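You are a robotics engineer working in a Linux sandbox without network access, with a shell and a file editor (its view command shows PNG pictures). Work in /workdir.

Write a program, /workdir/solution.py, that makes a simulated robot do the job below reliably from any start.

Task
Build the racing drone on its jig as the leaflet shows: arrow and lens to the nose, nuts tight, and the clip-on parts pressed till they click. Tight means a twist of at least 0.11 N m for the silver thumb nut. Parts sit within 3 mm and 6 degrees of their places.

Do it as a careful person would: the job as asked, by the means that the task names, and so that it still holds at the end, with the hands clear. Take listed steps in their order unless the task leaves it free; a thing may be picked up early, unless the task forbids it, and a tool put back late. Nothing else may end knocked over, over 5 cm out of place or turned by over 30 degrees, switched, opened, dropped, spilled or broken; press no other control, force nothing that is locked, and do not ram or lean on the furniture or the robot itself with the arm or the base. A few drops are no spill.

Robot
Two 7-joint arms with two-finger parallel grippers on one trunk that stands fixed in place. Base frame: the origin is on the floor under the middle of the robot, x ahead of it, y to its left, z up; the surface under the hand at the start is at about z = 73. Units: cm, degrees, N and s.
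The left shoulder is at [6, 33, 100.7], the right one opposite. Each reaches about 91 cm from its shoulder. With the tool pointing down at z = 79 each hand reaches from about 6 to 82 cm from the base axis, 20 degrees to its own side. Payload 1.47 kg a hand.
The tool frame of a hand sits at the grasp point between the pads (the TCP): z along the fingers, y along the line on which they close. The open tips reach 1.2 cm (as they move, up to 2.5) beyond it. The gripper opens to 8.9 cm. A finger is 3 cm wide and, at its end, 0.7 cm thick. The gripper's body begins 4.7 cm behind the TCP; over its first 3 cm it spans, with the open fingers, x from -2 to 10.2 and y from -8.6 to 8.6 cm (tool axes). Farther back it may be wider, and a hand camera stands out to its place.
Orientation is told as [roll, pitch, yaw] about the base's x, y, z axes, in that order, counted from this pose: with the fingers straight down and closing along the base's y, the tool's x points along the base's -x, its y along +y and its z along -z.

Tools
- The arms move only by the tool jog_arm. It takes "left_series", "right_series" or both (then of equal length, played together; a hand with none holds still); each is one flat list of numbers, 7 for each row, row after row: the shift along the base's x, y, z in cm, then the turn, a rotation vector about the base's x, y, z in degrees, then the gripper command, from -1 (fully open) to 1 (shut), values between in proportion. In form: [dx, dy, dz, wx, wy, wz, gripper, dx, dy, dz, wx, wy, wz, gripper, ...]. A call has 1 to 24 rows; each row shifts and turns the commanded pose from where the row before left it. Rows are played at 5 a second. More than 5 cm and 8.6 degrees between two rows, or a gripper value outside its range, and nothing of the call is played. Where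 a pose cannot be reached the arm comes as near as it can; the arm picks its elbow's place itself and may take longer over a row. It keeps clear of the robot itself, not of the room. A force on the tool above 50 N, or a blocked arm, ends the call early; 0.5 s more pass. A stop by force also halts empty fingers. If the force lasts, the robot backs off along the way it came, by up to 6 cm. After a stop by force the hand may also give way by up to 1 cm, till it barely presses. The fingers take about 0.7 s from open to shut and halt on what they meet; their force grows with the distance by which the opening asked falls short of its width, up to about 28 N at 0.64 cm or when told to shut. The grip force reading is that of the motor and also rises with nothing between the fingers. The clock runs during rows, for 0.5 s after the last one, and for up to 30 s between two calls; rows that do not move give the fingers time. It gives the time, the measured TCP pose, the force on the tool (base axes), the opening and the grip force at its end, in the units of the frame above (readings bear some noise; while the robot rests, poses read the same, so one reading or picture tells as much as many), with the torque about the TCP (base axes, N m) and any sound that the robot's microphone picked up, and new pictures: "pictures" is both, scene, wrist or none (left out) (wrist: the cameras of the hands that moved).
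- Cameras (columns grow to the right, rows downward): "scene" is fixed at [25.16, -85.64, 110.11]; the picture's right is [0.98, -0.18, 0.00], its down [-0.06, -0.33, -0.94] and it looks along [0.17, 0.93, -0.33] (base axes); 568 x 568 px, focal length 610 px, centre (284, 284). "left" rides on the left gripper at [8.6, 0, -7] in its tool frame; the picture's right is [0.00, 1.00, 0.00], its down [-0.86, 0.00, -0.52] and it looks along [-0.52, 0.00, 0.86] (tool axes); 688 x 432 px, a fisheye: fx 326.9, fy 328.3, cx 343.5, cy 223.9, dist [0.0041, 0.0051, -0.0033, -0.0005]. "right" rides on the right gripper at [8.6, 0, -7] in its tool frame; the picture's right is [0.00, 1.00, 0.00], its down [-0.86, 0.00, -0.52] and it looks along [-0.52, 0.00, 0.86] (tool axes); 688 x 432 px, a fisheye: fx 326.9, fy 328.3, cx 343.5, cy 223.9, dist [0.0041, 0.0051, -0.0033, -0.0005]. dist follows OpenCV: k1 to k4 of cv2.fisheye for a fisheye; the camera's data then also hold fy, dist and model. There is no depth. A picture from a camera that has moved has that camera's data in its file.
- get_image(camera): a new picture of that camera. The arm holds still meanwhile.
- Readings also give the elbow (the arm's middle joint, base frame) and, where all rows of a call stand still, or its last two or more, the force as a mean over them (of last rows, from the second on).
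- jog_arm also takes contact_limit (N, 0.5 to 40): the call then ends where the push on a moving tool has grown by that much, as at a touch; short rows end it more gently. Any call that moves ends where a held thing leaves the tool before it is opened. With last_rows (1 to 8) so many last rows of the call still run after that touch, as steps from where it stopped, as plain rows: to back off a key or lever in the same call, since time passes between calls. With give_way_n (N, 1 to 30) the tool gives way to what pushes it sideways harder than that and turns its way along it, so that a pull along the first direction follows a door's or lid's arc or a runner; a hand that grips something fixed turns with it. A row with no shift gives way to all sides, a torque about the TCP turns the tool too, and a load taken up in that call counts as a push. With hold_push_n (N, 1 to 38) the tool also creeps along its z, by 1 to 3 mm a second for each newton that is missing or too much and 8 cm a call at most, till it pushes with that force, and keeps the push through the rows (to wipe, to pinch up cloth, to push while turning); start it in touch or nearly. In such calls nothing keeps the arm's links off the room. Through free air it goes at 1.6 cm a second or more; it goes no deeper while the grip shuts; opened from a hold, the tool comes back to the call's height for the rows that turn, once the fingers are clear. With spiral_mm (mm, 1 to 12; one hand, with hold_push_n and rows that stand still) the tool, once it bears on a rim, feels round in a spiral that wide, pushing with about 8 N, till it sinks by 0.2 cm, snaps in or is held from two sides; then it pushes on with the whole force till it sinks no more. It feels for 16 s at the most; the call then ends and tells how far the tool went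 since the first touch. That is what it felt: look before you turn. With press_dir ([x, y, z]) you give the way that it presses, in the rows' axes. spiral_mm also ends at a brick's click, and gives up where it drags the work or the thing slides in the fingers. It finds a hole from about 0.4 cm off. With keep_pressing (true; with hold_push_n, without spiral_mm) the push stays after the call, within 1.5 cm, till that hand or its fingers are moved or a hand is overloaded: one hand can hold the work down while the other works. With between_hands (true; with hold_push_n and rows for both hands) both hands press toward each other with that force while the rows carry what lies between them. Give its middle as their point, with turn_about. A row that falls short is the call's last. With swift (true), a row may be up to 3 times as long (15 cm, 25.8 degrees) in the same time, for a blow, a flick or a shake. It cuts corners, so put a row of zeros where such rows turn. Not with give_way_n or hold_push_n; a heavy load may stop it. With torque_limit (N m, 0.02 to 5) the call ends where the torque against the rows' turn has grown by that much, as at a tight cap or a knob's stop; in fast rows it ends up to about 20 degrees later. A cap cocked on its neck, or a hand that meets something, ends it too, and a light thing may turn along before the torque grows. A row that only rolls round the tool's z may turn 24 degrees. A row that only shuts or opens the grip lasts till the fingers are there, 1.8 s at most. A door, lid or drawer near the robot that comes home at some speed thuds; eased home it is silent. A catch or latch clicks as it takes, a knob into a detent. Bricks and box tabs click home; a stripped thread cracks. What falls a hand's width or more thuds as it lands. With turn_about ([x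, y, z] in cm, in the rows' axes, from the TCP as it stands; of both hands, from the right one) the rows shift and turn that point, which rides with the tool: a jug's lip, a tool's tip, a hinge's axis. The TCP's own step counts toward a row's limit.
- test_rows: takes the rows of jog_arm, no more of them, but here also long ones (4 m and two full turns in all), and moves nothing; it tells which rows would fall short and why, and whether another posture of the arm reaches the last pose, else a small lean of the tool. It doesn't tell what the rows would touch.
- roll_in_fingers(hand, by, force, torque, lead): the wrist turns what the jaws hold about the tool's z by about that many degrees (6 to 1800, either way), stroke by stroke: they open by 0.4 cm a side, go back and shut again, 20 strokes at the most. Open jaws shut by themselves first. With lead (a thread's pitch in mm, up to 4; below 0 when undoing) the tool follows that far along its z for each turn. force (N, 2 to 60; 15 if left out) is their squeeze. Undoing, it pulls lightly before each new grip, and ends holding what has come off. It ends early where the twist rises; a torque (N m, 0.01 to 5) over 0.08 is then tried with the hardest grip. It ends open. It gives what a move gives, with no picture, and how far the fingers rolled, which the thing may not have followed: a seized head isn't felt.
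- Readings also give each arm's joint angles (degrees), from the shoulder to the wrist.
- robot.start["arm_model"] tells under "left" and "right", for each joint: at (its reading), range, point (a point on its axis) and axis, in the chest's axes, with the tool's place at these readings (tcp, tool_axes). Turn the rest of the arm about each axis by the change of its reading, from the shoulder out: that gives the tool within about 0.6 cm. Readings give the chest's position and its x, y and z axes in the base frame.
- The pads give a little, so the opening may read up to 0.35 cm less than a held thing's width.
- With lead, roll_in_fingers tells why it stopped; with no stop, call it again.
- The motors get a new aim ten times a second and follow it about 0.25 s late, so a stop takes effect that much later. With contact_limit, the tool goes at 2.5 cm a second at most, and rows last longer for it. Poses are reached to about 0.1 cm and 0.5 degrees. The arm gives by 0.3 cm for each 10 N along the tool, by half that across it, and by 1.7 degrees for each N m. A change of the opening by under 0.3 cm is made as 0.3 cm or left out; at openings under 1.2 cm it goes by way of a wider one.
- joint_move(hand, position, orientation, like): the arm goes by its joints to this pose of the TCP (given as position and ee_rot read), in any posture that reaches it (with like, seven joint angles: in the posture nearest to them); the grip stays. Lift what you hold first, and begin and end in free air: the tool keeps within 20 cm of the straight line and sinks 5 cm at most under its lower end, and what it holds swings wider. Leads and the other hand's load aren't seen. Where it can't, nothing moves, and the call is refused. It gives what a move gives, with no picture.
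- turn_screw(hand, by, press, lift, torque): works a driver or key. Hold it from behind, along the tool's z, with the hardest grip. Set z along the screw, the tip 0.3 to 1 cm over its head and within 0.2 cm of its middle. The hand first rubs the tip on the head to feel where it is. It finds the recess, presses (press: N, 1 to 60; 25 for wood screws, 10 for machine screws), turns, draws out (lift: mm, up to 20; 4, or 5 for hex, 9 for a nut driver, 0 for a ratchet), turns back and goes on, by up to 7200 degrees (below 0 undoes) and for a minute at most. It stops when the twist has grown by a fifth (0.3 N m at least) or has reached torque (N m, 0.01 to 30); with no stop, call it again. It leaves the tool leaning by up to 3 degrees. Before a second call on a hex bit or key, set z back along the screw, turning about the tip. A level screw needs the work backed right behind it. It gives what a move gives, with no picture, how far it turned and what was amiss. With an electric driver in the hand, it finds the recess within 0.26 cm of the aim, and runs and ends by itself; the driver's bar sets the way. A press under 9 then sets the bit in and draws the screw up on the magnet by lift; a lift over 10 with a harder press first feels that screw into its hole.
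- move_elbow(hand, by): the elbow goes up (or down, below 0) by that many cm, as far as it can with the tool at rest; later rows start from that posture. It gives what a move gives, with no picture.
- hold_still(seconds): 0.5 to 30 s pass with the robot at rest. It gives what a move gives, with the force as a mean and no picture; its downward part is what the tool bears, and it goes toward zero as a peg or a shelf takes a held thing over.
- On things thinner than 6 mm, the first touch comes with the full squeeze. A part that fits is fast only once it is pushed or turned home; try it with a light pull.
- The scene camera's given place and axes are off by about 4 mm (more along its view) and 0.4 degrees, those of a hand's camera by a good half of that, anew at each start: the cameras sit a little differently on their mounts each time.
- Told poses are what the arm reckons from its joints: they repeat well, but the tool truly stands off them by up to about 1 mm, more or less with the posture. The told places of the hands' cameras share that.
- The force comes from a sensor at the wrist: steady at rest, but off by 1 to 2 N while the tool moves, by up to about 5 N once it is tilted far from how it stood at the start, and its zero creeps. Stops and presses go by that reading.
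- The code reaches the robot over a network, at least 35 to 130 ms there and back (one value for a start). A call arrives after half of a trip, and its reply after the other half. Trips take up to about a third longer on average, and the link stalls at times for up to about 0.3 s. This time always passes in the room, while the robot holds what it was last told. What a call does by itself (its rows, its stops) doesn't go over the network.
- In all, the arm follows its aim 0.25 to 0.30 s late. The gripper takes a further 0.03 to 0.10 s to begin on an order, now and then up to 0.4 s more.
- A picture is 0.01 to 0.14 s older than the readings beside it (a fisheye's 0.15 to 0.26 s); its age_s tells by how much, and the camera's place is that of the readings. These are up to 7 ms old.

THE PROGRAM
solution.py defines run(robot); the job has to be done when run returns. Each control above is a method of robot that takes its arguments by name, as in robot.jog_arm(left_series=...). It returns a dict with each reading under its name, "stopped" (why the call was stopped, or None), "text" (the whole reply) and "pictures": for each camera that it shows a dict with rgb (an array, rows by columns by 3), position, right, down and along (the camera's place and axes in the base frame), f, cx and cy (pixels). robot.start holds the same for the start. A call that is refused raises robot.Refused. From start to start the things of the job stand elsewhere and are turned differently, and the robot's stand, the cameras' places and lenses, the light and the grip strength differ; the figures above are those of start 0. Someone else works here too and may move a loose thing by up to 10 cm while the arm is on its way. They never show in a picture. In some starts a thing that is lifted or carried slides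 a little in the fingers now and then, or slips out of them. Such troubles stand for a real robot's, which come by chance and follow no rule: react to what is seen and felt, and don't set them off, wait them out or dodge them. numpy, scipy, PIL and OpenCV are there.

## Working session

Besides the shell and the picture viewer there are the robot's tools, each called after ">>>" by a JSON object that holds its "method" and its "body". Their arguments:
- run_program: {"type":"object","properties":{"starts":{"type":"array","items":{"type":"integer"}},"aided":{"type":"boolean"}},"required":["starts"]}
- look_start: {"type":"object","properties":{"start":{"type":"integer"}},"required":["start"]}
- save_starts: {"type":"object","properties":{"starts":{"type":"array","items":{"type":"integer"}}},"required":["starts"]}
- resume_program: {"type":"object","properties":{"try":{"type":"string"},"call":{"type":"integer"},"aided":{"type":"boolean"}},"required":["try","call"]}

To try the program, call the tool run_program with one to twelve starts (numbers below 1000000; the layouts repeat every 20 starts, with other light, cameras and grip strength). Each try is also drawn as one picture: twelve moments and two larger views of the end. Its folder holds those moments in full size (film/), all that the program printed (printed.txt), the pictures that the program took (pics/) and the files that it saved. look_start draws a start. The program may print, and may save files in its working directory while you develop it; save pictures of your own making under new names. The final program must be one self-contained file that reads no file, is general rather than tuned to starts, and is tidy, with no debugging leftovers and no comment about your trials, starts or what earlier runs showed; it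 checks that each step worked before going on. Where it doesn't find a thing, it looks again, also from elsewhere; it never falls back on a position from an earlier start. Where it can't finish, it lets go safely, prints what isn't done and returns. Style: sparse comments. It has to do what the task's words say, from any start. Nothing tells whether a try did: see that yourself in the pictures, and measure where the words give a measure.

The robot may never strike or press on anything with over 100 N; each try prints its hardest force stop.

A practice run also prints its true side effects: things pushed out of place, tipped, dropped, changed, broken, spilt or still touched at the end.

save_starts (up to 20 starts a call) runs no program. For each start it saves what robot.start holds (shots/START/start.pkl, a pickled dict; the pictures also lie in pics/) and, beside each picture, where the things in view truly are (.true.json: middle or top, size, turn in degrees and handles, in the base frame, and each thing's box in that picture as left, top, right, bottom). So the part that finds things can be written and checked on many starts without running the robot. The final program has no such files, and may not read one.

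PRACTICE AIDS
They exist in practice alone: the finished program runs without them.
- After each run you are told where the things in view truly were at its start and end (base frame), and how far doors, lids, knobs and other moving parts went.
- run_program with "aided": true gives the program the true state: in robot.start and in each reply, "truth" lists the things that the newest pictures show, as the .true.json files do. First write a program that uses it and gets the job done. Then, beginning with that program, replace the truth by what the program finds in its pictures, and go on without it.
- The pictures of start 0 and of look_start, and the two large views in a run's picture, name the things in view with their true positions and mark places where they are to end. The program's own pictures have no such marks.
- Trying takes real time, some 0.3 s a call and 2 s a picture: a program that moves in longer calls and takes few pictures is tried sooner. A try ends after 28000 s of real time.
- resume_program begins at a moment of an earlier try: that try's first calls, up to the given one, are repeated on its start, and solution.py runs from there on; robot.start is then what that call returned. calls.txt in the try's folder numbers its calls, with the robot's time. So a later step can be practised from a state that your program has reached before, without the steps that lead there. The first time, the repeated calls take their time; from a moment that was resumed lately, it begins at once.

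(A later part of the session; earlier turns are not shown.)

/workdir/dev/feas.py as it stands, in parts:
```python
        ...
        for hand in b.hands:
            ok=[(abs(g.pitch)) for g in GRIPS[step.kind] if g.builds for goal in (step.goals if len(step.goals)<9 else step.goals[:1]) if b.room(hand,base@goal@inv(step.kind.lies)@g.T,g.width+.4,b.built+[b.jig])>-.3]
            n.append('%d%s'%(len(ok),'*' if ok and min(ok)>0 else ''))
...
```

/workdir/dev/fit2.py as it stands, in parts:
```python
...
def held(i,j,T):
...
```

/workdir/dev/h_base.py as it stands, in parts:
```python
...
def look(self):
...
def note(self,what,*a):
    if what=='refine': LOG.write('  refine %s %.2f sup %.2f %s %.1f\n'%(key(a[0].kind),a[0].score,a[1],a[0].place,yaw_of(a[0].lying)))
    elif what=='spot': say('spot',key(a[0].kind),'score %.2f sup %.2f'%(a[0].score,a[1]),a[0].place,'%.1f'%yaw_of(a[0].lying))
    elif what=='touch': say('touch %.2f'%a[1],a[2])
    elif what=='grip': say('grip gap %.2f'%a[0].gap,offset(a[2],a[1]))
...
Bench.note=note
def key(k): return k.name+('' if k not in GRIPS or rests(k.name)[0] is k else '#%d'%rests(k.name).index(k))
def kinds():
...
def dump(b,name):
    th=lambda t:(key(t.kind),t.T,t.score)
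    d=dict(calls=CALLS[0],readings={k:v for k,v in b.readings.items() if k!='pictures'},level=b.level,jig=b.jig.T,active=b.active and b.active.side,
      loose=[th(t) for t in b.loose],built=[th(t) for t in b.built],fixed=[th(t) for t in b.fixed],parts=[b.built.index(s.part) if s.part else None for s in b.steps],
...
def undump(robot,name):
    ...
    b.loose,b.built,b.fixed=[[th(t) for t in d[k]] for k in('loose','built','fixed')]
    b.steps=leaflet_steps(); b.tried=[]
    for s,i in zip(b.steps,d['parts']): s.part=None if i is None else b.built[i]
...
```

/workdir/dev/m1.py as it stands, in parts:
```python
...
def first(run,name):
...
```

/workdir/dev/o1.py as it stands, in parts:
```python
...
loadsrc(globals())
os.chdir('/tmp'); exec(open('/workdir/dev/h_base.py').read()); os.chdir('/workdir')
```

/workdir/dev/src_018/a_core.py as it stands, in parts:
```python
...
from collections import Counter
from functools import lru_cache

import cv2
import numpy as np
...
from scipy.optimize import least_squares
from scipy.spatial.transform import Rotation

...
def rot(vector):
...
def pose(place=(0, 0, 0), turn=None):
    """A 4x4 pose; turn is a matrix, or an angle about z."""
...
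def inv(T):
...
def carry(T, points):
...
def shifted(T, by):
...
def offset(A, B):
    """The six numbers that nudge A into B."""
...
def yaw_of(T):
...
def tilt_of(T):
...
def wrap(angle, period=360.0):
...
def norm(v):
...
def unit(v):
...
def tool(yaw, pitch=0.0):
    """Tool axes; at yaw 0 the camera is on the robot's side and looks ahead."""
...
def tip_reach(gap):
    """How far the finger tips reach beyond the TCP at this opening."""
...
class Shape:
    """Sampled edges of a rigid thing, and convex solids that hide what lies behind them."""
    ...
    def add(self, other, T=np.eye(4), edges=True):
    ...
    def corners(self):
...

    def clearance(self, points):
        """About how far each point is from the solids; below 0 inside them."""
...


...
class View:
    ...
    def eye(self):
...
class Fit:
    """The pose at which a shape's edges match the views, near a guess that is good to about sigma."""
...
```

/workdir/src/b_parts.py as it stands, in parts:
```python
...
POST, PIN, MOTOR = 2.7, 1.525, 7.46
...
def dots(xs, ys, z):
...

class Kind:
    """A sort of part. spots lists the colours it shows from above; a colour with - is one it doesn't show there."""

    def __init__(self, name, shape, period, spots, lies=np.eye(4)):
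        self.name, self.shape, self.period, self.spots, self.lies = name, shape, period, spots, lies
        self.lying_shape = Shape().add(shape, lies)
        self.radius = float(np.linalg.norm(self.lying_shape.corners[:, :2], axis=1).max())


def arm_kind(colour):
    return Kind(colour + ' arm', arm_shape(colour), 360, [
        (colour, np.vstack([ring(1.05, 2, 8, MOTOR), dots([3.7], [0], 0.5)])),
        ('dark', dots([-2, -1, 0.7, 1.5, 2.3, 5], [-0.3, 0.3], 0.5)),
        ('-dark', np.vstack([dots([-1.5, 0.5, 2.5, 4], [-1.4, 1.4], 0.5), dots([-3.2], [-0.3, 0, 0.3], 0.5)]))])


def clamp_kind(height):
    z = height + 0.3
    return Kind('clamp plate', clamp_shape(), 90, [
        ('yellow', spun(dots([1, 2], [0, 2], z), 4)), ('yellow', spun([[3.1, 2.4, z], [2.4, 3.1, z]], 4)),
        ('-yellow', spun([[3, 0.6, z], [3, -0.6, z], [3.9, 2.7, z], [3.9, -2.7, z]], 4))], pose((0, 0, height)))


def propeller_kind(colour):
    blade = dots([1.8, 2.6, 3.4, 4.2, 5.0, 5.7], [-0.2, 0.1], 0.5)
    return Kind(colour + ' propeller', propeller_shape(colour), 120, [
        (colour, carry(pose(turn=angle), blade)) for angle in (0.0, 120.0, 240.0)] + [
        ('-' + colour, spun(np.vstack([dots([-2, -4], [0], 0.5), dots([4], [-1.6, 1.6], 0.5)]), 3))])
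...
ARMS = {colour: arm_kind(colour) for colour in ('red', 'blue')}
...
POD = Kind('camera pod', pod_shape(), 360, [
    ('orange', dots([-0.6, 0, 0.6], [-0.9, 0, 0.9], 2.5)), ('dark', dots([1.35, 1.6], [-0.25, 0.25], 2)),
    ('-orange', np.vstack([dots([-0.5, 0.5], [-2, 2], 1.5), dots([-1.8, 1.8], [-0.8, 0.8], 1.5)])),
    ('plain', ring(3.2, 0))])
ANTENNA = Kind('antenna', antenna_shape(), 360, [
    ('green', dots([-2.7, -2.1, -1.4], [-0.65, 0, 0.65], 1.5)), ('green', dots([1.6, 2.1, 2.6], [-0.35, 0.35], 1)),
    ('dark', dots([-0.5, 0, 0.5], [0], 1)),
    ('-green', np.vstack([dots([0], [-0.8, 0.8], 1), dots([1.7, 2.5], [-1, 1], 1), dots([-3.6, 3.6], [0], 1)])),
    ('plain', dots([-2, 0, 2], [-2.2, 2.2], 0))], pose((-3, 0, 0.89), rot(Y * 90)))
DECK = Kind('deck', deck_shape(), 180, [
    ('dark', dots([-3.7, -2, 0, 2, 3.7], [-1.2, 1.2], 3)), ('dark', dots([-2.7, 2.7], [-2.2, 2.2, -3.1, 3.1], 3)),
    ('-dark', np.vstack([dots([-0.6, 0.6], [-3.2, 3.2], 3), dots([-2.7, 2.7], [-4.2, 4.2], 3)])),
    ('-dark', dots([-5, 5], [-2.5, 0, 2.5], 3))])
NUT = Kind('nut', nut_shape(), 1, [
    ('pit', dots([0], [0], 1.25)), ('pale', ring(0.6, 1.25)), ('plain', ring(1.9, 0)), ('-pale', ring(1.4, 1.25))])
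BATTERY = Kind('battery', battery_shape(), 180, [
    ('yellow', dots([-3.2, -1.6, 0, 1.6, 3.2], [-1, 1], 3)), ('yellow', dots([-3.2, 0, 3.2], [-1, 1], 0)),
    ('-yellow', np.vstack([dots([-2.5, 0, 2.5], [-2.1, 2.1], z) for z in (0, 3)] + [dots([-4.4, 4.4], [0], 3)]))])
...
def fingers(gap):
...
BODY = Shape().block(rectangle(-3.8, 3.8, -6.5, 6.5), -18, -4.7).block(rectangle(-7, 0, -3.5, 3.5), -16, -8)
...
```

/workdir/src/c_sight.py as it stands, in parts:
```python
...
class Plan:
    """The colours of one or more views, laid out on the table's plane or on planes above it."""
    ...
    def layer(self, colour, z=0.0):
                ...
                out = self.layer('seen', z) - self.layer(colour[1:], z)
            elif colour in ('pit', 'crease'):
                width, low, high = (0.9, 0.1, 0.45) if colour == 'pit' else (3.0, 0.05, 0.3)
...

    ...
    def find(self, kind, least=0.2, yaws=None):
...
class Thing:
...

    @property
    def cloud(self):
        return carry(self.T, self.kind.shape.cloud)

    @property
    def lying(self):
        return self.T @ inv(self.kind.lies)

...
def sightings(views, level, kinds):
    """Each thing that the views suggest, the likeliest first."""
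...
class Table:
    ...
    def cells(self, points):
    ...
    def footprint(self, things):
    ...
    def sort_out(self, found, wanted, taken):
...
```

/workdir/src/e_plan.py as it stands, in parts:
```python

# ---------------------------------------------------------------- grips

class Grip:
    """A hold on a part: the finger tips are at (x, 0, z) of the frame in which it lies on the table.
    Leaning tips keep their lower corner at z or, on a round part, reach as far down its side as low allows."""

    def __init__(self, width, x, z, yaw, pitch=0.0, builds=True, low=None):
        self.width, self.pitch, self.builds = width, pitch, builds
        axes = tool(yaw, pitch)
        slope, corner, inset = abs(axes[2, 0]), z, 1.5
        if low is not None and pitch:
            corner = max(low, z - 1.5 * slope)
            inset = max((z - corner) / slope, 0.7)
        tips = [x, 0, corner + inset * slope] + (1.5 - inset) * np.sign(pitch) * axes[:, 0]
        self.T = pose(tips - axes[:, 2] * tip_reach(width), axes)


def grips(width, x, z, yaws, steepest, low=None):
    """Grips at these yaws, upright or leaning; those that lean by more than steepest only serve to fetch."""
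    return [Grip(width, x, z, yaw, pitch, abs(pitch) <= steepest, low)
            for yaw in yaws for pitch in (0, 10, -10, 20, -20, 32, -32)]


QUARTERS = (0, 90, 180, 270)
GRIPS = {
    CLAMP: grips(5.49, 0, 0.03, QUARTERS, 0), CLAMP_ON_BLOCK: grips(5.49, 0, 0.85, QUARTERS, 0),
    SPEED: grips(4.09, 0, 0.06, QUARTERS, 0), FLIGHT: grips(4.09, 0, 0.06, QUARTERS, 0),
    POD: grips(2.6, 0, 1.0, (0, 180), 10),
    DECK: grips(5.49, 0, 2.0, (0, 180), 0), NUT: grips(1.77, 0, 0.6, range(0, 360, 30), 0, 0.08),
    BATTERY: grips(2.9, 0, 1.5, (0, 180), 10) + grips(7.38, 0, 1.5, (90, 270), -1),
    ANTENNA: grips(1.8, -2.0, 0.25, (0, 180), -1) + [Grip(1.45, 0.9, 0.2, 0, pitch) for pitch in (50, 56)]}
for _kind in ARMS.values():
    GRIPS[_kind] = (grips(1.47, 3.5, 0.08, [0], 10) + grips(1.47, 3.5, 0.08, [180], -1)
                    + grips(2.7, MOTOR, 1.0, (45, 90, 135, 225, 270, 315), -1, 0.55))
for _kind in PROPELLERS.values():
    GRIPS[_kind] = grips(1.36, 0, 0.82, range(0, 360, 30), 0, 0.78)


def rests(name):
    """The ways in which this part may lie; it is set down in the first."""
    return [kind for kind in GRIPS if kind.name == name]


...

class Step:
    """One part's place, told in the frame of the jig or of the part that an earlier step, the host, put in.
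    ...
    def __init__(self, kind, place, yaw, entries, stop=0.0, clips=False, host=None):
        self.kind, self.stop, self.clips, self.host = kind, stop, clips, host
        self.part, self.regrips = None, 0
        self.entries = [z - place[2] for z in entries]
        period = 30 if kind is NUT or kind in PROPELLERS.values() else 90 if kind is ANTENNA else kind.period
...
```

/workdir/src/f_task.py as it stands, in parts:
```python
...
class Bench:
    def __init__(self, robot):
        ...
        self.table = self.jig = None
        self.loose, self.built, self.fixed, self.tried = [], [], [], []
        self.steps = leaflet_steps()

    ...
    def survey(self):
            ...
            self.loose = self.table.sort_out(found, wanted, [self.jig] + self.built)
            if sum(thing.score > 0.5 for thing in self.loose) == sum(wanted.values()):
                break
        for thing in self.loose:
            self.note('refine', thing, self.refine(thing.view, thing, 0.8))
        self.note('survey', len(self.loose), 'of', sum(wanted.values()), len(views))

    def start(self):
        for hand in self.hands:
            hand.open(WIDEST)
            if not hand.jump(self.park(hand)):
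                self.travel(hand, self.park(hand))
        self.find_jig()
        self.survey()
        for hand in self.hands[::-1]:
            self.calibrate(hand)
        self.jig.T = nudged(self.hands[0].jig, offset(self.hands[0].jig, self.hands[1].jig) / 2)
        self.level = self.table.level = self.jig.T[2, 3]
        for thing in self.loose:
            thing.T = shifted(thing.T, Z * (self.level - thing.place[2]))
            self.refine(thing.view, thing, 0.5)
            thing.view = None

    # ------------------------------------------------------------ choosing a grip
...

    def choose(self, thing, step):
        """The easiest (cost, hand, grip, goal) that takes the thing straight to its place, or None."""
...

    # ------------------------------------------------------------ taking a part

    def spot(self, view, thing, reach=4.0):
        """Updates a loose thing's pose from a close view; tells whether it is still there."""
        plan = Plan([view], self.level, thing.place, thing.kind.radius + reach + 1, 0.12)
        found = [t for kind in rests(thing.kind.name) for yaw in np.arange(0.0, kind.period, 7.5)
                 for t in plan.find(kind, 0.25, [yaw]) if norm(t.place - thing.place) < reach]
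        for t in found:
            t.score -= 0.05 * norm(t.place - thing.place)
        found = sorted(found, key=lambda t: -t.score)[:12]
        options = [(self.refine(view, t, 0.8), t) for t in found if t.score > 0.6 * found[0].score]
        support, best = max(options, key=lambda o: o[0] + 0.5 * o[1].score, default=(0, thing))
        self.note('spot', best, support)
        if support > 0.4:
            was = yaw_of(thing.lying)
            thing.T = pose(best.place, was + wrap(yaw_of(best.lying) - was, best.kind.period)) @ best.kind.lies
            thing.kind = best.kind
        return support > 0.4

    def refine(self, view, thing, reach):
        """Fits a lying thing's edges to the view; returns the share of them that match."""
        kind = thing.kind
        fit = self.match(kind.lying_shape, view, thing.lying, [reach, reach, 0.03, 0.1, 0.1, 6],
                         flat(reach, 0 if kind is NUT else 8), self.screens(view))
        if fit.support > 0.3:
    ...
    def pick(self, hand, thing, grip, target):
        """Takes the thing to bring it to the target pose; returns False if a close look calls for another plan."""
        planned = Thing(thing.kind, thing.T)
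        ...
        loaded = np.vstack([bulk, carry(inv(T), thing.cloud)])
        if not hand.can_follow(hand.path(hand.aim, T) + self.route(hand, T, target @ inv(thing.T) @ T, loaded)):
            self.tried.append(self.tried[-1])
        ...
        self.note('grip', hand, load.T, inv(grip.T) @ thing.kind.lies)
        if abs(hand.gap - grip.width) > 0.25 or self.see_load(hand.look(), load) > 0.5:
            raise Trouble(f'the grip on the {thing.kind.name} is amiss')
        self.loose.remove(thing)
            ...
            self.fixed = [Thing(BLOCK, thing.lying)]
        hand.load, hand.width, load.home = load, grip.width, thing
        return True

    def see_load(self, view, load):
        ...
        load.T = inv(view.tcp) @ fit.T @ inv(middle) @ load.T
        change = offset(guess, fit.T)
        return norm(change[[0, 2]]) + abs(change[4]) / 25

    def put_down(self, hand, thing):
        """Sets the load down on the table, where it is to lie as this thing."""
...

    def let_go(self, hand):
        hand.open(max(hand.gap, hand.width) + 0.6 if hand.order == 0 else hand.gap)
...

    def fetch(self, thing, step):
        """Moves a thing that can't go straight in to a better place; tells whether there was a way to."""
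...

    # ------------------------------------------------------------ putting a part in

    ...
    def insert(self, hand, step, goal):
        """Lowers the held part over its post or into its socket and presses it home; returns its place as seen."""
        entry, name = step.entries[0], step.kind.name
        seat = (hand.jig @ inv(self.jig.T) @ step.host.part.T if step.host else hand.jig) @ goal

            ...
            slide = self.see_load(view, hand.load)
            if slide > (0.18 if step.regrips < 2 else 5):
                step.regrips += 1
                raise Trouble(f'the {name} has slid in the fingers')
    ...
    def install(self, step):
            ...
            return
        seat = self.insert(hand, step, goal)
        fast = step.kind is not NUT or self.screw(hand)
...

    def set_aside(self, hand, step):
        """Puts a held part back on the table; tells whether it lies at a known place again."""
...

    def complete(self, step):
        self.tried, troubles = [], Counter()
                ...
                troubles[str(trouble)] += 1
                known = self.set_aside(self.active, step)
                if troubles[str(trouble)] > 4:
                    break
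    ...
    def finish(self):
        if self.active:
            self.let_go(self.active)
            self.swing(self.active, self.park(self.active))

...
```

```bash
cd /workdir && python - <<'EOF'
def sub(f,a,b,n=1):
    s=open(f).read(); assert s.count(a)>=1,(f,a); assert n==0 or s.count(a)==n,(f,a,s.count(a)); open(f,'w').write(s.replace(a,b))
def cut(f,a,b,new):
    s=open(f).read(); i=s.index(a); j=s.index(b,i); open(f,'w').write(s[:i]+new+s[j:])
f='src/a_core.py'
sub(f,"from scipy.spatial.transform","from scipy.spatial import ConvexHull\nfrom scipy.spatial.transform")
sub(f,'''    def clearance(self, points):''','''    def settled(self, down):
        """The way down, and the origin's height, once the shape has come to rest after falling on this side."""
        middle = np.average([s[2].mean(0) for s in self.solids], 0, [ConvexHull(s[2]).volume for s in self.solids])
        planes = ConvexHull(self.corners).equations
        for _ in range(12):
            plane = planes[np.argmin(planes[:, :3] @ down / (planes @ np.r_[middle, 1]))]
            down = plane[:3]
        return down, -plane[3]

    def clearance(self, points):''')

f='src/b_parts.py'
cut(f,"class Kind:","def arm_kind",'''class Kind:
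    """A sort of part, as it lies. spots lists the colours it shows from above; a colour with - is one it doesn't
    show there. A part that has fallen over has a better way to lie, into which one turn of the hand brings it."""

    def __init__(self, name, shape, period, spots, lies=np.eye(4), better=None):
        self.name, self.shape, self.period, self.spots, self.lies = name, shape, period, spots, lies
        self.better = better
        self.lying_shape = Shape().add(shape, lies)
        self.radius = float(np.linalg.norm(self.lying_shape.corners[:, :2], axis=1).max())


def fallen_kind(better, side, centre):
    """The part fallen on this side; its centre is over the origin, and x points to what should be its top."""
    down, height = better.shape.settled(unit(side))
    across = unit(np.cross(better.lies[2, :3], down))
    lies = pose((0, 0, height), np.array([np.cross(down, across), across, -down]))
    lies = shifted(lies, -carry(lies, centre) * [1, 1, 0])
    kind = Kind(better.name, better.shape, 360, [], lies, better)
    inside = np.vstack([0.6 * s[2] + 0.4 * s[2].mean(0) for s in kind.lying_shape.solids])
    inside = np.unique(np.c_[np.rint(inside[:, :2] / 0.3) * 0.3, np.rint(inside[:, 2] * 2) / 2], axis=0)
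    around = dots(np.arange(-14, 14.0), np.arange(-14, 14.0), 0)
    gaps = np.linalg.norm(around[:, None, :2] - kind.lying_shape.cloud[:, :2], axis=-1).min(1)
    kind.spots = [('odd', inside[::len(inside) // 40 + 1]), ('-odd', around[(gaps > 0.9) & (gaps < 1.7)])]
    return kind


''')

f='src/c_sight.py'
sub(f,'''            elif colour in ('pit', 'crease'):''','''            elif colour == 'odd':
                out = np.maximum(self.layer('-plain', z), self.layer('pale', z))
            elif colour in ('pit', 'crease'):''')

f='src/e_plan.py'
cut(f,"class Grip:","QUARTERS",'''class Grip:
    """A hold on a lying part, with the finger tips at this point. A direct one takes the part straight to its place
    or, if it has fallen over, into a better way to lie; the others only serve to fetch it."""

    def __init__(self, width, tips, yaw, pitch, direct):
        self.width, self.pitch, self.direct = width, pitch, direct
        self.T = pose(tips, tool(yaw, pitch)) @ pose((0, 0, -tip_reach(width)))


def grips(width, x, z, yaws, steepest, low=None, pitches=LEANS):
    """Grips with the tips at (x, 0, z), direct up to the steepest lean. Leaning tips keep their lower corner at z or,
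    on a round part, reach as far down its side as low allows."""
    out = []
    for yaw, pitch in product(yaws, pitches):
        edge = np.sign(pitch) * tool(yaw, pitch)[:, 0]
        corner, inset = z, 1.5
        if low is not None and pitch:
            corner = max(low, z - 1.5 * edge[2])
            inset = max((z - corner) / edge[2], 0.7)
        out.append(Grip(width, [x, 0, corner + inset * edge[2]] + (1.5 - inset) * edge, yaw, pitch, abs(pitch) <= steepest))
    return out


def righting_grips(kind, centre):
    """Grips on a fallen part that close along the axis about which it has to be turned."""
    centre, cloud, out = carry(kind.lies, centre), kind.lying_shape.cloud, []
    sides = cloud[(np.abs(cloud[:, 0]) < 0.6) & (np.abs(cloud[:, 1]) < 4.5), 1]
    width, centre[1] = np.ptp(sides), (sides.min() + sides.max()) / 2
    for yaw, pitch in product((0, 180), LEANS + (44, 56)):
        for depth, aside in product((0.8, 0.4), (0, 0.4, -0.4, 0.9, -0.9)):
            grip = Grip(width, centre + tool(yaw, pitch) @ [aside, 0, depth], yaw, pitch, False)
            if (carry(grip.T, fingers(width).corners)[:, 2].min() > 0.03
                    and hand_clearance(grip.T, width + 0.6, [Thing(kind, kind.lies)])[0] > 0.1):
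                turned = kind.better.lies @ inv(kind.lies) @ grip.T
                lift = max(0, -carry(turned, fingers(width).corners)[:, 2].min())
                grip.direct = lift < 1.2 and carry(turned, BODY.corners)[:, 2].min() + lift > 1
                out.append(grip)
                break
    return out


def hand_clearance(T, gap, things):
    """How far the fingers, and how far the hand's body, stay from the things."""
    out = []
    for part in (fingers(gap), BODY):
        least = 9.0
        for thing in things:
            between, shape = inv(T) @ thing.T, thing.kind.shape
            if norm(between[:3, 3]) < thing.kind.radius + (14 if part is not BODY else 24):
                least = min(least, part.clearance(carry(between, shape.cloud)).min(),
                            shape.clearance(carry(inv(between), part.corners)).min())
        out.append(least)
    return out


''')
sub(f,'''# ---------------------------------------------------------------- grips
''','''# ---------------------------------------------------------------- grips

LEANS = (0, 10, -10, 20, -20, 32, -32)

''')
sub(f,"grips(1.8, -2.0, 0.25, (0, 180), -1) + [Grip(1.45, 0.9, 0.2, 0, pitch) for pitch in (50, 56)]}","grips(1.8, -2.0, 0.55, (0, 180), -1) + grips(1.45, 0.9, 0.2, [0], 56, pitches=(50, 56))}")
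sub(f,"grips(1.47, 3.5, 0.08, [0], 10)","grips(1.47, 3.5, 0.08, [0], 20)")
sub(f,"range(0, 360, 30), 0, 0.78)","range(0, 360, 30), 20, 0.78)")
cut(f,"def rests(name):","class Step:",'''# The sides that a part may fall on; each is righted by way of the one before it.
FALLS = [*((arm, (MOTOR, 0, 1.46), [[Y, Y + Z], [-Y, Z - Y]]) for arm in ARMS.values()),
         (NUT, (0, 0, 0.82), [[X - Z], [X, Z]]), (POD, (0, 0, 1.3), [[Y], [-Y], [-X, Z]]),
         (DECK, (0, 0, 2.93), [[Y], [X, Z]]), (BATTERY, (0, 0, 1.5), [[X], [Y, Z]])]
for _upright, _centre, _chains in FALLS:
    for _chain in _chains:
        _kind = _upright
        for _side in _chain:
            _kind = fallen_kind(_kind, _side, _centre)
            GRIPS[_kind] = righting_grips(_kind, _centre)


def rests(name, fallen=False):
    """The ways in which this part may lie; it is set down in the first."""
    return [kind for kind in GRIPS if kind.name == name and (fallen or kind.better is None)]


''')
sub(f,"        self.part, self.regrips = None, 0\n","        self.part, self.regrips, self.roomy = None, 0, {}\n")
sub('src/a_core.py',"from functools import lru_cache\n","from functools import lru_cache\nfrom itertools import product\n")
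s=open('dev/h_base.py').read()
s=s.replace("def key(k): return k.name+('' if k not in GRIPS or rests(k.name)[0] is k else '#%d'%rests(k.name).index(k))","def key(k): return k.name+('' if k not in GRIPS or rests(k.name)[0] is k else '#%d'%rests(k.name,True).index(k))")
s=s.replace("b.tried=[]","b.tried=[]; b.upset=d.get('upset',set())").replace("d=dict(calls=CALLS[0],","d=dict(upset=b.upset,calls=CALLS[0],")
open('dev/h_base.py','w').write(s)
EOF
sed -i 's/g.builds/g.direct/' dev/feas.py
cat > /tmp/a.py <<'EOF'
import time; t0=time.time()
exec(open('/workdir/dev/o1.py').read()); print(time.time()-t0)
for k,g in GRIPS.items():
    if k.better and 'blue' not in k.name: print(key(k),'->',key(k.better),'down',-k.lies[2,:3],'tilt %.0f'%tilt_of(k.lies),'w %.2f'%g[0].width if g else None,len(k.spots[0][1]),len(k.spots[1][1]),' '.join('%d%s%s'%(x.pitch,'ab'[abs(split_turn(x.T)[0])>90],'*'*int(x.direct)) for x in g))
EOF
python /tmp/a.py
```

```text
2.44702410697937
red arm#1 -> red arm down [-0.08  0.99  0.07] tilt 94 w 2.68 36 30 0a 10a -10a 20a 0b 10b -10b -20b
red arm#2 -> red arm#1 down [-0.17  0.68  0.71] tilt 136 None 34 25 
red arm#3 -> red arm down [-0.08 -0.99  0.07] tilt 94 w 2.68 36 30 0a 10a -10a 20a 0b 10b -10b -20b
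red arm#4 -> red arm#3 down [-0.17 -0.68  0.71] tilt 136 None 34 25 
nut#1 -> nut down [ 0.66 -0.   -0.75] tilt 41 w 1.73 37 12 0a 10a* -10a 20a* -20a 32a* -32a 44a* 56a* 0b* 10b* -10b* 20b -20b* 32b -32b* 44b 56b
nut#2 -> nut down [1. 0. 0.] tilt 90 w 1.73 28 12 0a 10a -10a 20a -20a 32a -32a 44a 56a* 0b 10b -10b 20b -20b 32b -32b 44b 56b
nut#3 -> nut#2 down [-0. -0.  1.] tilt 180 w 1.73 36 12 0a 0b
camera pod#1 -> camera pod down [-0.  1. -0.] tilt 90 w 2.97 32 14 0a 10a -10a 20a -20a 32a -32a 44a 56a* 0b 10b -10b 20b -20b 32b -32b 44b 56b
camera pod#2 -> camera pod down [ 0. -1.  0.] tilt 90 w 2.97 32 14 0a 10a -10a 20a -20a 32a -32a 44a 56a* 0b 10b -10b 20b -20b 32b -32b 44b 56b
camera pod#3 -> camera pod down [-1.  0. -0.] tilt 90 w 2.56 34 7 0a 10a -10a 20a -20a 32a -32a 44a 56a* 0b 10b -10b 20b -20b 32b -32b 44b 56b
camera pod#4 -> camera pod#3 down [-0.  0.  1.] tilt 180 w 2.56 32 10 0a 10a -10a 20a -20a 32a -32a 44a 56a* 0b 10b -10b 20b -20b 32b -32b 44b 56b
deck#1 -> deck down [-0.    1.   -0.07] tilt 86 w 8.30 35 23 0a 10a -10a 20a -20a 32a -32a 44a 56a* 0b 10b -10b 20b -20b 32b -32b* 44b 56b
deck#2 -> deck down [ 0.94  0.   -0.34] tilt 70 w 6.70 39 24 0a 10a -10a 20a -20a 32a* -32a 44a* 56a* 0b 10b -10b* 20b -20b* 32b -32b* 44b 56b
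deck#3 -> deck#2 down [-0. -0.  1.] tilt 180 None 34 31 
battery#1 -> battery down [1. 0. 0.] tilt 90 w 2.90 16 17 0a 10a -10a 20a -20a 32a -32a 44a 56a* 0b 10b -10b 20b -20b 32b -32b 44b 56b
battery#2 -> battery down [0. 1. 0.] tilt 90 w 7.40 12 33 0a 10a -10a 20a -20a 32a -32a 44a 56a 0b 10b -10b 20b -20b 32b -32b 44b 56b
battery#3 -> battery#2 down [0. 0. 1.] tilt 180 w 7.40 16 33 0a 10a -10a 20a -20a 32a -32a 44a 56a 0b 10b -10b 20b -20b 32b -32b 44b 56b
```

```bash
cd /workdir && python - <<'EOF'
def sub(f,a,b,n=1):
    s=open(f).read(); assert s.count(a)>=1,(f,a); assert n==0 or s.count(a)==n,(f,a,s.count(a)); open(f,'w').write(s.replace(a,b))
def cut(f,a,b,new):
    s=open(f).read(); i=s.index(a); j=s.index(b,i); open(f,'w').write(s[:i]+new+s[j:])
f='src/e_plan.py'
sub(f,"        self.width, self.pitch, self.direct = width, pitch, direct\n","        self.width, self.pitch, self.direct, self.short = width, pitch, direct, 0\n")
cut(f,"def righting_grips","def hand_clearance",'''def righting_grips(kind, centre, width):
    """Grips on a fallen part that close along the axis about which it has to be turned.
    The turn may stop short by a few degrees, which the part then falls by itself."""
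    out, tips = [], fingers(width).corners
    for yaw, pitch in product((0, 180), LEANS + (44, 56)):
        for depth, aside in product((0.8, 0.4, 0), (0, -0.15, 0.4, -0.4, 0.9, -0.9)):
            grip = Grip(width, carry(kind.lies, centre) + tool(yaw, pitch) @ [aside, 0, depth], yaw, pitch, False)
            if (carry(grip.T, tips)[:, 2].min() > 0.03
                    and hand_clearance(grip.T, width + 0.6, [Thing(kind, kind.lies)])[0] > 0.05):
                out.append(grip)
                break
    for grip, short in product(out, (22, 12, 0)):
        turned = pose(turn=rot(Y * short)) @ kind.better.lies @ inv(kind.lies) @ grip.T
        lift = max(0, -carry(turned, tips)[:, 2].min())
        if lift < 1.2 and carry(turned, BODY.corners)[:, 2].min() + lift > 1.1:
            grip.direct, grip.short = True, short
    return out


''')
cut(f,"# The sides that a part may fall on","def rests(",'''# The sides that a part may fall on, each righted by way of the one before it, and where and how wide it is held.
FALLS = [*((arm, [side], (MOTOR, 0, 1.46), 2.7) for arm in ARMS.values() for side in (Y, -Y)),
         (NUT, [X - Z], (0, 0, 0.82), 1.77), (NUT, [X, Z], (0, 0, 0.82), 1.77),
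         (POD, [Y], (0.5, 0, 1.4), 2.95), (POD, [-Y], (0.5, 0, 1.4), 2.95), (POD, [-X, Z], (0, 0, 1.3), 2.6),
         (DECK, [Y], (0, 0, 2.93), 8.3), (DECK, [X], (0, 0, 2.93), 5.49), (BATTERY, [X], (0, 0, 1.5), 2.9)]
for _kind, _sides, _centre, _width in FALLS:
    for _side in _sides:
        _kind = fallen_kind(_kind, _side, _centre)
        GRIPS[_kind] = righting_grips(_kind, _centre, _width)


''')
EOF
sed -i "s/'\*'\*int(x.direct))/('*%d'%x.short)*int(x.direct))/" /tmp/a.py; python /tmp/a.py; python - <<'EOF'
import pickle,numpy as np
P=pickle.load(open('/workdir/runs/015_start0/pics.pkl','rb')); print(len(P),[ (i,np.round(p['tcp'],0).tolist()) for i,p in enumerate(P)][-14:])
EOF
tail -12 runs/015_start0/log.txt | cut -c1-200
```

```text
1.8194012641906738
red arm#1 -> red arm down [-0.08  0.99  0.07] tilt 94 w 2.70 36 30 0a 10a -10a 20a 32a 44a 56a 0b 10b -10b -20b -32b
red arm#2 -> red arm down [-0.08 -0.99  0.07] tilt 94 w 2.70 36 30 0a 10a -10a 20a 32a 44a 56a 0b 10b -10b -20b -32b
nut#1 -> nut down [ 0.66 -0.   -0.75] tilt 41 w 1.77 37 12 0a*12 10a*0 -10a*22 20a*0 -20a 32a*0 -32a 44a*0 56a*0 0b*0 10b*0 -10b*0 20b*12 -20b*0 32b*22 -32b*0 44b 56b
nut#2 -> nut down [1. 0. 0.] tilt 90 w 1.77 28 12 0a 10a -10a 20a -20a 32a -32a 44a*12 56a*0 0b 10b -10b 20b -20b*22 32b -32b*22 44b 56b
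nut#3 -> nut#2 down [-0. -0.  1.] tilt 180 w 1.77 36 12 0a 10a -10a 20a -20a 32a -32a 0b 10b -10b 20b -20b*22 32b -32b*12
camera pod#1 -> camera pod down [-0.  1. -0.] tilt 90 w 2.95 30 14 0a 10a -10a 20a -20a 32a -32a 44a 56a*0 0b 10b -10b 20b -20b 32b -32b 44b 56b
camera pod#2 -> camera pod down [ 0. -1.  0.] tilt 90 w 2.95 30 14 0a 10a -10a 20a -20a 32a -32a 44a 56a*0 0b 10b -10b 20b -20b 32b -32b 44b 56b
camera pod#3 -> camera pod down [-1.  0. -0.] tilt 90 w 2.60 34 7 0a 10a -10a 20a -20a 32a -32a 44a 56a*0 0b 10b -10b 20b -20b 32b -32b 44b 56b
camera pod#4 -> camera pod#3 down [-0.  0.  1.] tilt 180 w 2.60 32 10 0a 10a -10a 20a -20a 32a -32a 44a*12 56a*0 0b 10b -10b 20b -20b*22 32b -32b 44b 56b
deck#1 -> deck down [-0.    1.   -0.07] tilt 86 w 8.30 35 23 0a 10a -10a 20a -20a 32a -32a 44a 56a*0 0b 10b -10b 20b -20b 32b -32b*0 44b 56b
deck#2 -> deck down [ 0.94  0.   -0.34] tilt 70 w 5.49 39 24 10a*22 20a*12 32a*0 44a*0 56a*0 -10b*0 -20b*0 -32b*0
battery#1 -> battery down [1. 0. 0.] tilt 90 w 2.90 16 17 0a 10a -10a 20a -20a 32a -32a 44a*12 56a*0 0b 10b -10b 20b -20b*22 32b -32b*12 44b 56b
24 [(10, [43.0, 15.0, 89.0]), (11, [48.0, 13.0, 89.0]), (12, [42.0, 6.0, 89.0]), (13, [51.0, 9.0, 88.0]), (14, [49.0, 13.0, 89.0]), (15, [49.0, 13.0, 89.0]), (16, [49.0, 18.0, 89.0]), (17, [48.0, 13.0, 89.0]), (18, [45.0, 9.0, 89.0]), (19, [49.0, 13.0, 89.0]), (20, [41.0, 1.0, 88.0]), (21, [43.0, 8.0, 84.0]), (22, [43.0, 8.0, 86.0]), (23, [34.0, 32.0, 88.0])]
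62 left jog_arm {'left_series': 2} -> [43.15  7.78 88.24] [   0.     0.2 -135. ] F[0.2 0.2 0. ] M[-0.04  0.04  0.  ] gap 8.88 
63 left joint_move {} -> [34.1  31.78 88.26] [  0.1   0.  -76.7] F[ 0.2 -0.1  0. ] M[0.   0.04 0.  ] gap 8.88 
64 pic 23
# spot red arm score 0.95 sup 0.85 [33.25 35.11 72.99] -77.0
65 left jog_arm {'left_series': 5} -> [34.04 31.7  79.73] [  0.1  -0.1 -76.8] F[ 0.   0.1 -0.1] M[-0.02  0.    0.  ] gap 2.49 
66 left jog_arm {'left_series': 14, 'contact_limit': 3} -> [34.14 31.69 75.51] [  0.1  -0.1 -76.8] F[0.2 0.1 0.5] M[-0.02  0.04  0.01] gap 2.49 stopped in row 13 (left hand): TOUCH
# touch -0.01 [-0.04  0.1   0.01 -0.1  -0.1  -0.23]
67 left jog_arm {'left_series': 2} -> [34.14 31.69 75.51] [  0.1  -0.1 -76.8] F[0.2 0.2 0.3] M[-0.03  0.04  0.  ] gap 2.49 
68 left jog_arm {'left_series': 2} -> [34.01 31.69 75.5 ] [  0.1  -0.1 -77. ] F[ 0.4  0.  -0.2] M[-0.02  0.04  0.01] gap 1.44 
# grip gap 1.44 [-0.04 -0.09  0.04 -0.1   0.1  -0.23]
69 left jog_arm {'left_series': 17} -> [34.02 31.72 85.05] [  0.3  -0.1 -77.1] F[ 0.   0.2 -0.1] M[-0.04  0.01  0.  ] gap 0.00 stopped in row 4 (left hand): the held thing left the tool; the commanded
# TROUBLE the part left the fingers
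```

```bash
cd /workdir && python - <<'EOF'
def sub(f,a,b,n=1):
    s=open(f).read(); assert s.count(a)>=1,(f,a); assert n==0 or s.count(a)==n,(f,a,s.count(a)); open(f,'w').write(s.replace(a,b))
def cut(f,a,b,new):
    s=open(f).read(); i=s.index(a); j=s.index(b,i); open(f,'w').write(s[:i]+new+s[j:])
f='src/e_plan.py'
cut(f,"    for grip, short in product(out","def hand_clearance",'''    for grip, short in product(out, (22, 12, 0)):
        short *= np.sign(grip.T[1, 1])
        turned = kind.better.lies @ inv(kind.lies) @ grip.T @ pose(turn=rot(Y * short))
        lift = max(0, -carry(turned, tips)[:, 2].min())
        if lift < 1.2 and carry(turned, BODY.corners)[:, 2].min() + lift > 1.1:
            grip.direct, grip.short = True, short
    return out


''')

f='src/f_task.py'
sub(f,"        self.loose, self.built, self.fixed, self.tried = [], [], [], []\n","        self.loose, self.built, self.fixed, self.tried, self.upset = [], [], [], [], set()\n")
sub(f,'''            if sum(thing.score > 0.5 for thing in self.loose) == sum(wanted.values()):
                break
        for thing in self.loose:
            self.note('refine', thing, self.refine(thing.view, thing, 0.8))
        self.note('survey', len(self.loose), 'of', sum(wanted.values()), len(views))
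''','''            for thing in self.loose:
                self.note('refine', thing, self.refine(thing.view, thing, 0.8))
            for name in self.upset & set(wanted):
                self.find_fallen(name, wanted[name], new)
            if sum(thing.score > 0.5 for thing in self.loose) == sum(wanted.values()):
                break
        self.note('survey', len(self.loose), 'of', sum(wanted.values()), len(views))

    def find_fallen(self, name, count, views):
        """Looks closely at what may be such a part, however it lies, until all of them are found."""
        doubtful = [t for t in self.loose if t.kind.name == name and t.score < 0.7]
        self.loose = [t for t in self.loose if t not in doubtful]
        missing = count - sum(t.kind.name == name for t in self.loose)
        found = doubtful + sightings(views, self.level, rests(name, True)[1:]) if missing else []
        for thing in self.table.sort_out(found, {name: 5}, self.others(None)):
            view = missing and self.look_down(self.nearest(thing.place), thing.place, 22)
            if view and self.spot(view, thing) and self.table.sort_out([thing], {name: 1}, self.others(None)):
                self.loose.append(Thing(thing.kind, thing.T))
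                missing -= 1
''')
cut(f,"    def choose(self","    # ------------------------------------------------------------ taking a part",'''    def has_room(self, hand, grip, step, T):
        """Whether the hand can be at this pose to put the step's part in."""
        key = hand, grip, T.tobytes()
        if key not in step.roomy:
            step.roomy[key] = self.room(hand, T, grip.width + 0.4, self.built + [self.jig]) > -0.3
        return step.roomy[key]

    def holds(self, thing, direct):
        """The hands and grips that can take the thing, the easiest first."""
        holds = [(self.effort(hand, thing.lying @ grip.T) + abs(grip.pitch) / 5 + abs(grip.short) / 3, hand, grip)
                 for hand in self.hands for grip in GRIPS[thing.kind] if grip.direct or not direct]
        holds = [(cost, self.pick_cost(hand, thing, grip), hand, grip) for cost, hand, grip in holds]
        holds = [(cost + extra, hand, grip, None) for cost, extra, hand, grip in holds if extra is not None]
        return sorted(holds, key=lambda hold: hold[0])

    def choose(self, thing, step):
        """The easiest (cost, hand, grip, goal) that takes the thing straight to its place or rights it, or None."""
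        if thing.kind.better:
            return next(iter(self.holds(thing, True)), None)
        base = step.host.part.T if step.host else self.jig.T
        options, overhangs = [], [self.overhang(thing, base @ goal) for goal in step.goals]
        for hand, grip in product(self.hands, (g for g in GRIPS[thing.kind] if g.direct)):
            pick = thing.lying @ grip.T
            effort, twist = self.effort(hand, pick) + abs(grip.pitch) / 3, hand.twist(pick)
            for goal, overhang in zip(step.goals, overhangs):
                put = base @ goal @ inv(thing.kind.lies) @ grip.T
                cost = effort + self.effort(hand, put) + overhang + abs(twist - hand.twist(put)) / 300
                options.append((cost, hand, grip, goal, put))
        best, extra = None, {}
        for cost, hand, grip, goal, put in sorted(options, key=lambda o: o[0]):
            if best and cost >= best[0]:
                break
            if (hand, grip) not in extra:
                extra[hand, grip] = self.pick_cost(hand, thing, grip)
            if extra[hand, grip] is None or (best and cost + extra[hand, grip] >= best[0]):
                continue
            if self.has_room(hand, grip, step, put):
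                best = cost + extra[hand, grip], hand, grip, goal
        return best

    def clearing(self, hand, thing, grip, kind, step):
        """Where on the bare table the hand can lay the thing down as this kind, if possible so that it can go in
        from there: the thing as it will lie, and the hand's pose."""
        others, righting = self.others(thing), kind is thing.kind.better
        space = self.table.space(others)
        places = np.dstack([self.table.xy, np.full(space.shape, self.level)])[::8, ::8][space[::8, ::8] > 2.5]
        middle = kind.lying_shape.cloud.mean(0) * [1, 1, 0]
        held = inv(thing.kind.lies) @ grip.T @ pose(turn=rot(Y * grip.short * righting))
        costs = [abs(hand.distance(pose(p)) - 46) + 0.6 * norm(p - self.jig.place) for p in places]
        tried = []
        for place in places[np.argsort(costs)]:
            if len(tried) > 25 or any(norm(place - p) < 5 for p in tried):
                continue
            things = [Thing(kind, pose(place, float(yaw)) @ pose(-middle) @ kind.lies) for yaw in range(0, 360, 45)]
            things = [t for t in things if space[tuple(self.table.cells(t.cloud).T)].min() > 1.5
                      and self.table.leaflet.clearance(t.cloud).min() > 3]
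            tried += [place] if things else []
            options = []
            for laid in things:
                T = self.raised(laid.T @ held, fingers(grip.width).corners, 0)
                if self.room(hand, T, grip.width + 1.0, others) > 0.5:
                    choice = self.choose(laid, step)
                    if choice or righting:
                        options.append(((choice[0] if choice else 99) + self.effort(hand, T), laid, T))
            if options:
                return min(options, key=lambda o: o[0])[1:]
        return None

''')
cut(f,"    def spot(self","    def refine(self",'''    def spot(self, view, thing, reach=4.0):
        """Updates a loose thing's pose from a close view; tells whether it is still there."""
        plan = Plan([view], self.level, thing.place, thing.kind.radius + reach + 2, 0.12)
        options = [(0, 0, thing)]
        for kind in rests(thing.kind.name, thing.kind.name in self.upset):
            found = [t for yaw in np.arange(0.0, kind.period, 7.5)
                     for t in plan.find(kind, 0.25, [yaw]) if norm(t.middle - thing.middle) < reach]
            for t in found:
                t.score -= 0.05 * norm(t.middle - thing.middle)
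            found = sorted(found, key=lambda t: -t.score)[:12]
            for t in (t for t in found if t.score > 0.6 * found[0].score):
                support = self.refine(view, t, 0.8)
                options.append((support + 0.5 * t.score - 0.1 * bool(kind.better), support, t))
        _, support, best = max(options, key=lambda o: o[0])
        self.note('spot', best, support, options)
        if support > 0.4:
            was = yaw_of(thing.lying)
            thing.T = pose(best.place, was + wrap(yaw_of(best.lying) - was, best.kind.period)) @ best.kind.lies
            thing.kind = best.kind
        return support > 0.4

''')
sub(f,'''        if abs(hand.gap - grip.width) > 0.25 or self.see_load(hand.look(), load) > 0.5:
''','''        slack = 2 if thing.kind.better else 1
        if abs(hand.gap - grip.width) > 0.25 * slack or self.see_load(hand.look(), load) > 0.5 * slack:
''')
sub(f,"        hand.load, hand.width, load.home = load, grip.width, thing\n","        hand.load, hand.width, load.home = load, grip.width, (thing, T)\n")
sub(f,'''        change = offset(guess, fit.T)
        return norm(change[[0, 2]]) + abs(change[4]) / 25
''','''        if load.kind is ANTENNA:
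            # Its round head may roll between the fingers.
            spins = [Fit(load.kind.shape, [view], view.tcp @ load.T @ pose(turn=float(angle)), [0.03] * 3 + [0.2, 0.2, 3],
                         lambda _: screens) for angle in range(-30, 31, 5)]
            load.T = inv(view.tcp) @ max(spins, key=lambda spin: spin.support).T
        change = offset(guess, fit.T)
        return norm(change[[0, 2]]) + abs(change[4]) / 25
''')
cut(f,"    def put_down(self","    def let_go",'''    def put_down(self, hand, thing, T):
        """Sets the load down with the hand at this pose, where it is to lie as this thing."""
        T = self.raised(T, hand.bulk(), 0)
        self.travel(hand, shifted(T, Z * 4))
        hand.lower(5.0, [4], 4)
        if hand.T[2, 3] > T[2, 3] + 0.9:
            self.table.bare &= ~self.table.footprint([thing])
            raise Trouble(f"the {thing.kind.name} won't go down on the table")
        self.let_go(hand)
        self.loose.append(thing)

''')
cut(f,"    def fetch(self","    # ------------------------------------------------------------ putting a part in",'''    def move(self, thing, kind, step):
        """Lays the thing down elsewhere as this kind; tells whether there was a way to."""
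        for _, hand, grip, _ in self.holds(thing, kind is thing.kind.better)[:4]:
            place = self.clearing(hand, thing, grip, kind, step)
            if place:
                self.note('fetch', thing.kind.name, hand.side, grip.pitch, grip.short, thing.place, place[0].place, kind is thing.kind.better)
                if self.pick(hand, thing, grip, place[1]):
                    self.put_down(hand, *place)
                return True
        return False

    def prepare(self, thing, step):
        """Rights a thing that can't go straight in, or moves it to a better place; tells whether there was a way to."""
        kinds = [thing.kind.better, thing.kind] if thing.kind.better else rests(thing.kind.name)[:1]
        return any(self.move(thing, kind, step) for kind in kinds)

''')
sub(f,'''"""Takes the thing to bring it to the target pose; returns False if a close look calls for another plan."""''','''"""Takes the thing, for the hand to go on to the target; returns False if a close look calls for another plan."""''')
sub(f,"self.route(hand, T, target @ inv(thing.T) @ T, loaded)","self.route(hand, T, target, loaded)")
sub(f,'''            if slide > (0.18 if step.regrips < 2 else 5):
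''','''            room = self.room(hand, over(0), hand.width + 0.4, self.built + [self.jig])
            if slide > (0.18 if step.regrips < 2 else 5) or (room < -0.5 and norm(offset(held, hand.load.T)[3:]) > 4):
''')
sub(f,"        entry, name = step.entries[0], step.kind.name\n","        entry, name, held = step.entries[0], step.kind.name, hand.load.T\n")
cut(f,"        for thing in things:\n            choice = self.choose","        seat = self.insert",'''        for thing in things:
            choice = not thing.kind.better and self.choose(thing, step)
            if choice:
                break
        else:
            if not any(self.prepare(thing, step) for thing in things):
                raise Trouble(f'no {name} is within reach')
            return
        _, hand, grip, goal = choice
        self.note('step', name, hand.side, grip.pitch)
        target = (step.host.part.T if step.host else self.jig.T) @ goal
        if not self.pick(hand, thing, grip, target @ inv(thing.kind.lies) @ grip.T):
            return
''')
cut(f,"    def set_aside(self","    def complete",'''    def set_aside(self, hand):
        """Puts a held part back where it was taken; tells whether it lies there as before."""
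        try:
            if hand.load:
                self.put_down(hand, *hand.load.home)
                return True
        except Trouble as trouble:
            print(trouble)
        if hand.load:
            hand.lower(self.height(hand.T, hand.bulk()) + 1, [], 4)
        self.let_go(hand)
        return False

''')
sub(f,"                known = self.set_aside(self.active, step)\n","                self.upset.add(step.kind.name)\n                known = self.set_aside(self.active)\n")
sub(f,"            self.let_go(self.active)\n            self.swing","            self.set_aside(self.active)\n            self.swing")
sub('src/c_sight.py','''    @property
    def place(self):''','''    @property
    def middle(self):
        return self.cloud.mean(0)

    @property
    def place(self):''')
s=open('dev/h_base.py').read()
s=s.replace("'%.1f'%yaw_of(a[0].lying))\n    elif what=='touch'","'%.1f'%yaw_of(a[0].lying),*(['%s:%.2f/%.2f'%(key(k).split('#')[-1],*max((o[1],o[2].score) for o in a[2][1:] if o[2].kind is k)) for k in dict.fromkeys(o[2].kind for o in a[2][1:])] if a[0].kind.name in self.upset else []))\n    elif what=='touch'")
open('dev/h_base.py','w').write(s)
EOF
python /tmp/a.py | head -8; python dev/feas.py | tail -6; sed -n '/def survey/,/def find_fallen/p' src/f_task.py
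```

```text
1.6487863063812256
red arm#1 -> red arm down [-0.08  0.99  0.07] tilt 94 w 2.70 36 30 0a 10a -10a 20a 32a 44a*22 56a*12 0b 10b -10b -20b*-22 -32b*-12
red arm#2 -> red arm down [-0.08 -0.99  0.07] tilt 94 w 2.70 36 30 0a 10a -10a 20a 32a 44a*22 56a*12 0b 10b -10b -20b*-22 -32b*-12
nut#1 -> nut down [ 0.66 -0.   -0.75] tilt 41 w 1.77 37 12 0a*12 10a*0 -10a*22 20a*0 -20a 32a*0 -32a 44a*0 56a*0 0b*0 10b*0 -10b*0 20b*-12 -20b*0 32b*-22 -32b*0 44b 56b
nut#2 -> nut down [1. 0. 0.] tilt 90 w 1.77 28 12 0a 10a -10a 20a -20a 32a -32a 44a 56a*0 0b 10b -10b 20b -20b 32b -32b 44b 56b
nut#3 -> nut#2 down [-0. -0.  1.] tilt 180 w 1.77 36 12 0a 10a -10a 20a -20a 32a -32a 0b 10b -10b 20b -20b 32b -32b
camera pod#1 -> camera pod down [-0.  1. -0.] tilt 90 w 2.95 30 14 0a 10a -10a 20a -20a 32a -32a 44a*12 56a*0 0b 10b -10b 20b -20b 32b -32b 44b 56b
camera pod#2 -> camera pod down [ 0. -1.  0.] tilt 90 w 2.95 30 14 0a 10a -10a 20a -20a 32a -32a 44a*12 56a*0 0b 10b -10b 20b -20b 32b -32b 44b 56b
43.5 -2 arm 4/4 arm 0/4 arm 4/0 arm 4/4 plat 16/16 boar 8/8 boar 4/4 ante 7*/7* pod 6/6 deck 4/4 nut 11/11 nut 10/11 nut 11/11 nut 11/10 batt 12/12 prop 54/54 prop 50/54 prop 49/55 prop 54/54
43.5 13 arm 4/4 arm 0/4 arm 4/0 arm 4/4 plat 16/16 boar 8/8 boar 4/4 ante 7*/4* pod 6/6 deck 4/4 nut 11/11 nut 11/11 nut 11/11 nut 11/11 batt 12/12 prop 54/54 prop 50/54 prop 54/22* prop 54/48
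63.5 -2 arm 4/4 arm 0/3 arm 2/0 arm 4/4 plat 16/16 boar 8/8 boar 4/4 ante 4*/4* pod 6/6 deck 4/4 nut 11/11 nut 0/11 nut 11/11 nut 11/11 batt 8/12 prop 47/54 prop 3*/34 prop 21*/6* prop 49/49
63.5 13 arm 4/3 arm 2/0 arm 4/0 arm 4/0 plat 16/0 boar 8/0 boar 4/0 ante 4*/4* pod 6/4 deck 4/0 nut 11/11 nut 11/0 nut 10/0 nut 11/0 batt 12/4* prop 49/52 prop 19*/6* prop 44/0 prop 54/14*
63.5 5 arm 4/4 arm 1*/1* arm 3/0 arm 4/4 plat 16/16 boar 8/8 boar 4/4 ante 4*/4* pod 6/6 deck 4/4 nut 11/11 nut 11/11 nut 11/0 nut 11/11 batt 12/8 prop 54/49 prop 6*/15* prop 36/0 prop 54/40
53.5 5 arm 4/4 arm 0/4 arm 4/0 arm 4/4 plat 16/16 boar 8/8 boar 4/4 ante 5*/4* pod 6/6 deck 4/4 nut 11/11 nut 11/11 nut 11/11 nut 11/11 batt 12/12 prop 54/54 prop 48/47 prop 54/18* prop 54/54
    def survey(self):
        """Looks over the whole table, and from other places too if that doesn't show all the parts still to go in."""
        wanted = Counter(step.kind.name for step in self.steps if step.part is None)
        kinds = [kind for name in wanted for kind in rests(name)]
        views, found = [], []
        rounds = ([(11, -36), (-13, -36), (-13, -12), (11, -12), (11, 12), (-13, 12), (-13, 36), (11, 36)],
                  [(0, 46), (18, 24), (-2, 24), (-20, 24), (-20, 0), (19, 0), (18, -24), (-2, -24), (-20, -24), (0, -46)])
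        for spots, height in zip(rounds, (42, 34)):
            spots = carry(self.jig.T, np.c_[spots, np.zeros(len(spots))])
            new = [self.look_down(self.nearest(spot), spot, height) for spot in spots]
            new = [view for view in new if view]
            views += new
            if self.table is None:
                self.table = Table(views, self.level, self.jig.T)
            self.table.update(views)
            found = sorted(found + sightings(new, self.level, kinds), key=lambda t: -t.score)
            self.loose = self.table.sort_out(found, wanted, [self.jig] + self.built)
            for thing in self.loose:
                self.note('refine', thing, self.refine(thing.view, thing, 0.8))
            for name in self.upset & set(wanted):
                self.find_fallen(name, wanted[name], new)
            if sum(thing.score > 0.5 for thing in self.loose) == sum(wanted.values()):
                break
        self.note('survey', len(self.loose), 'of', sum(wanted.values()), len(views))

    def find_fallen(self, name, count, views):
```

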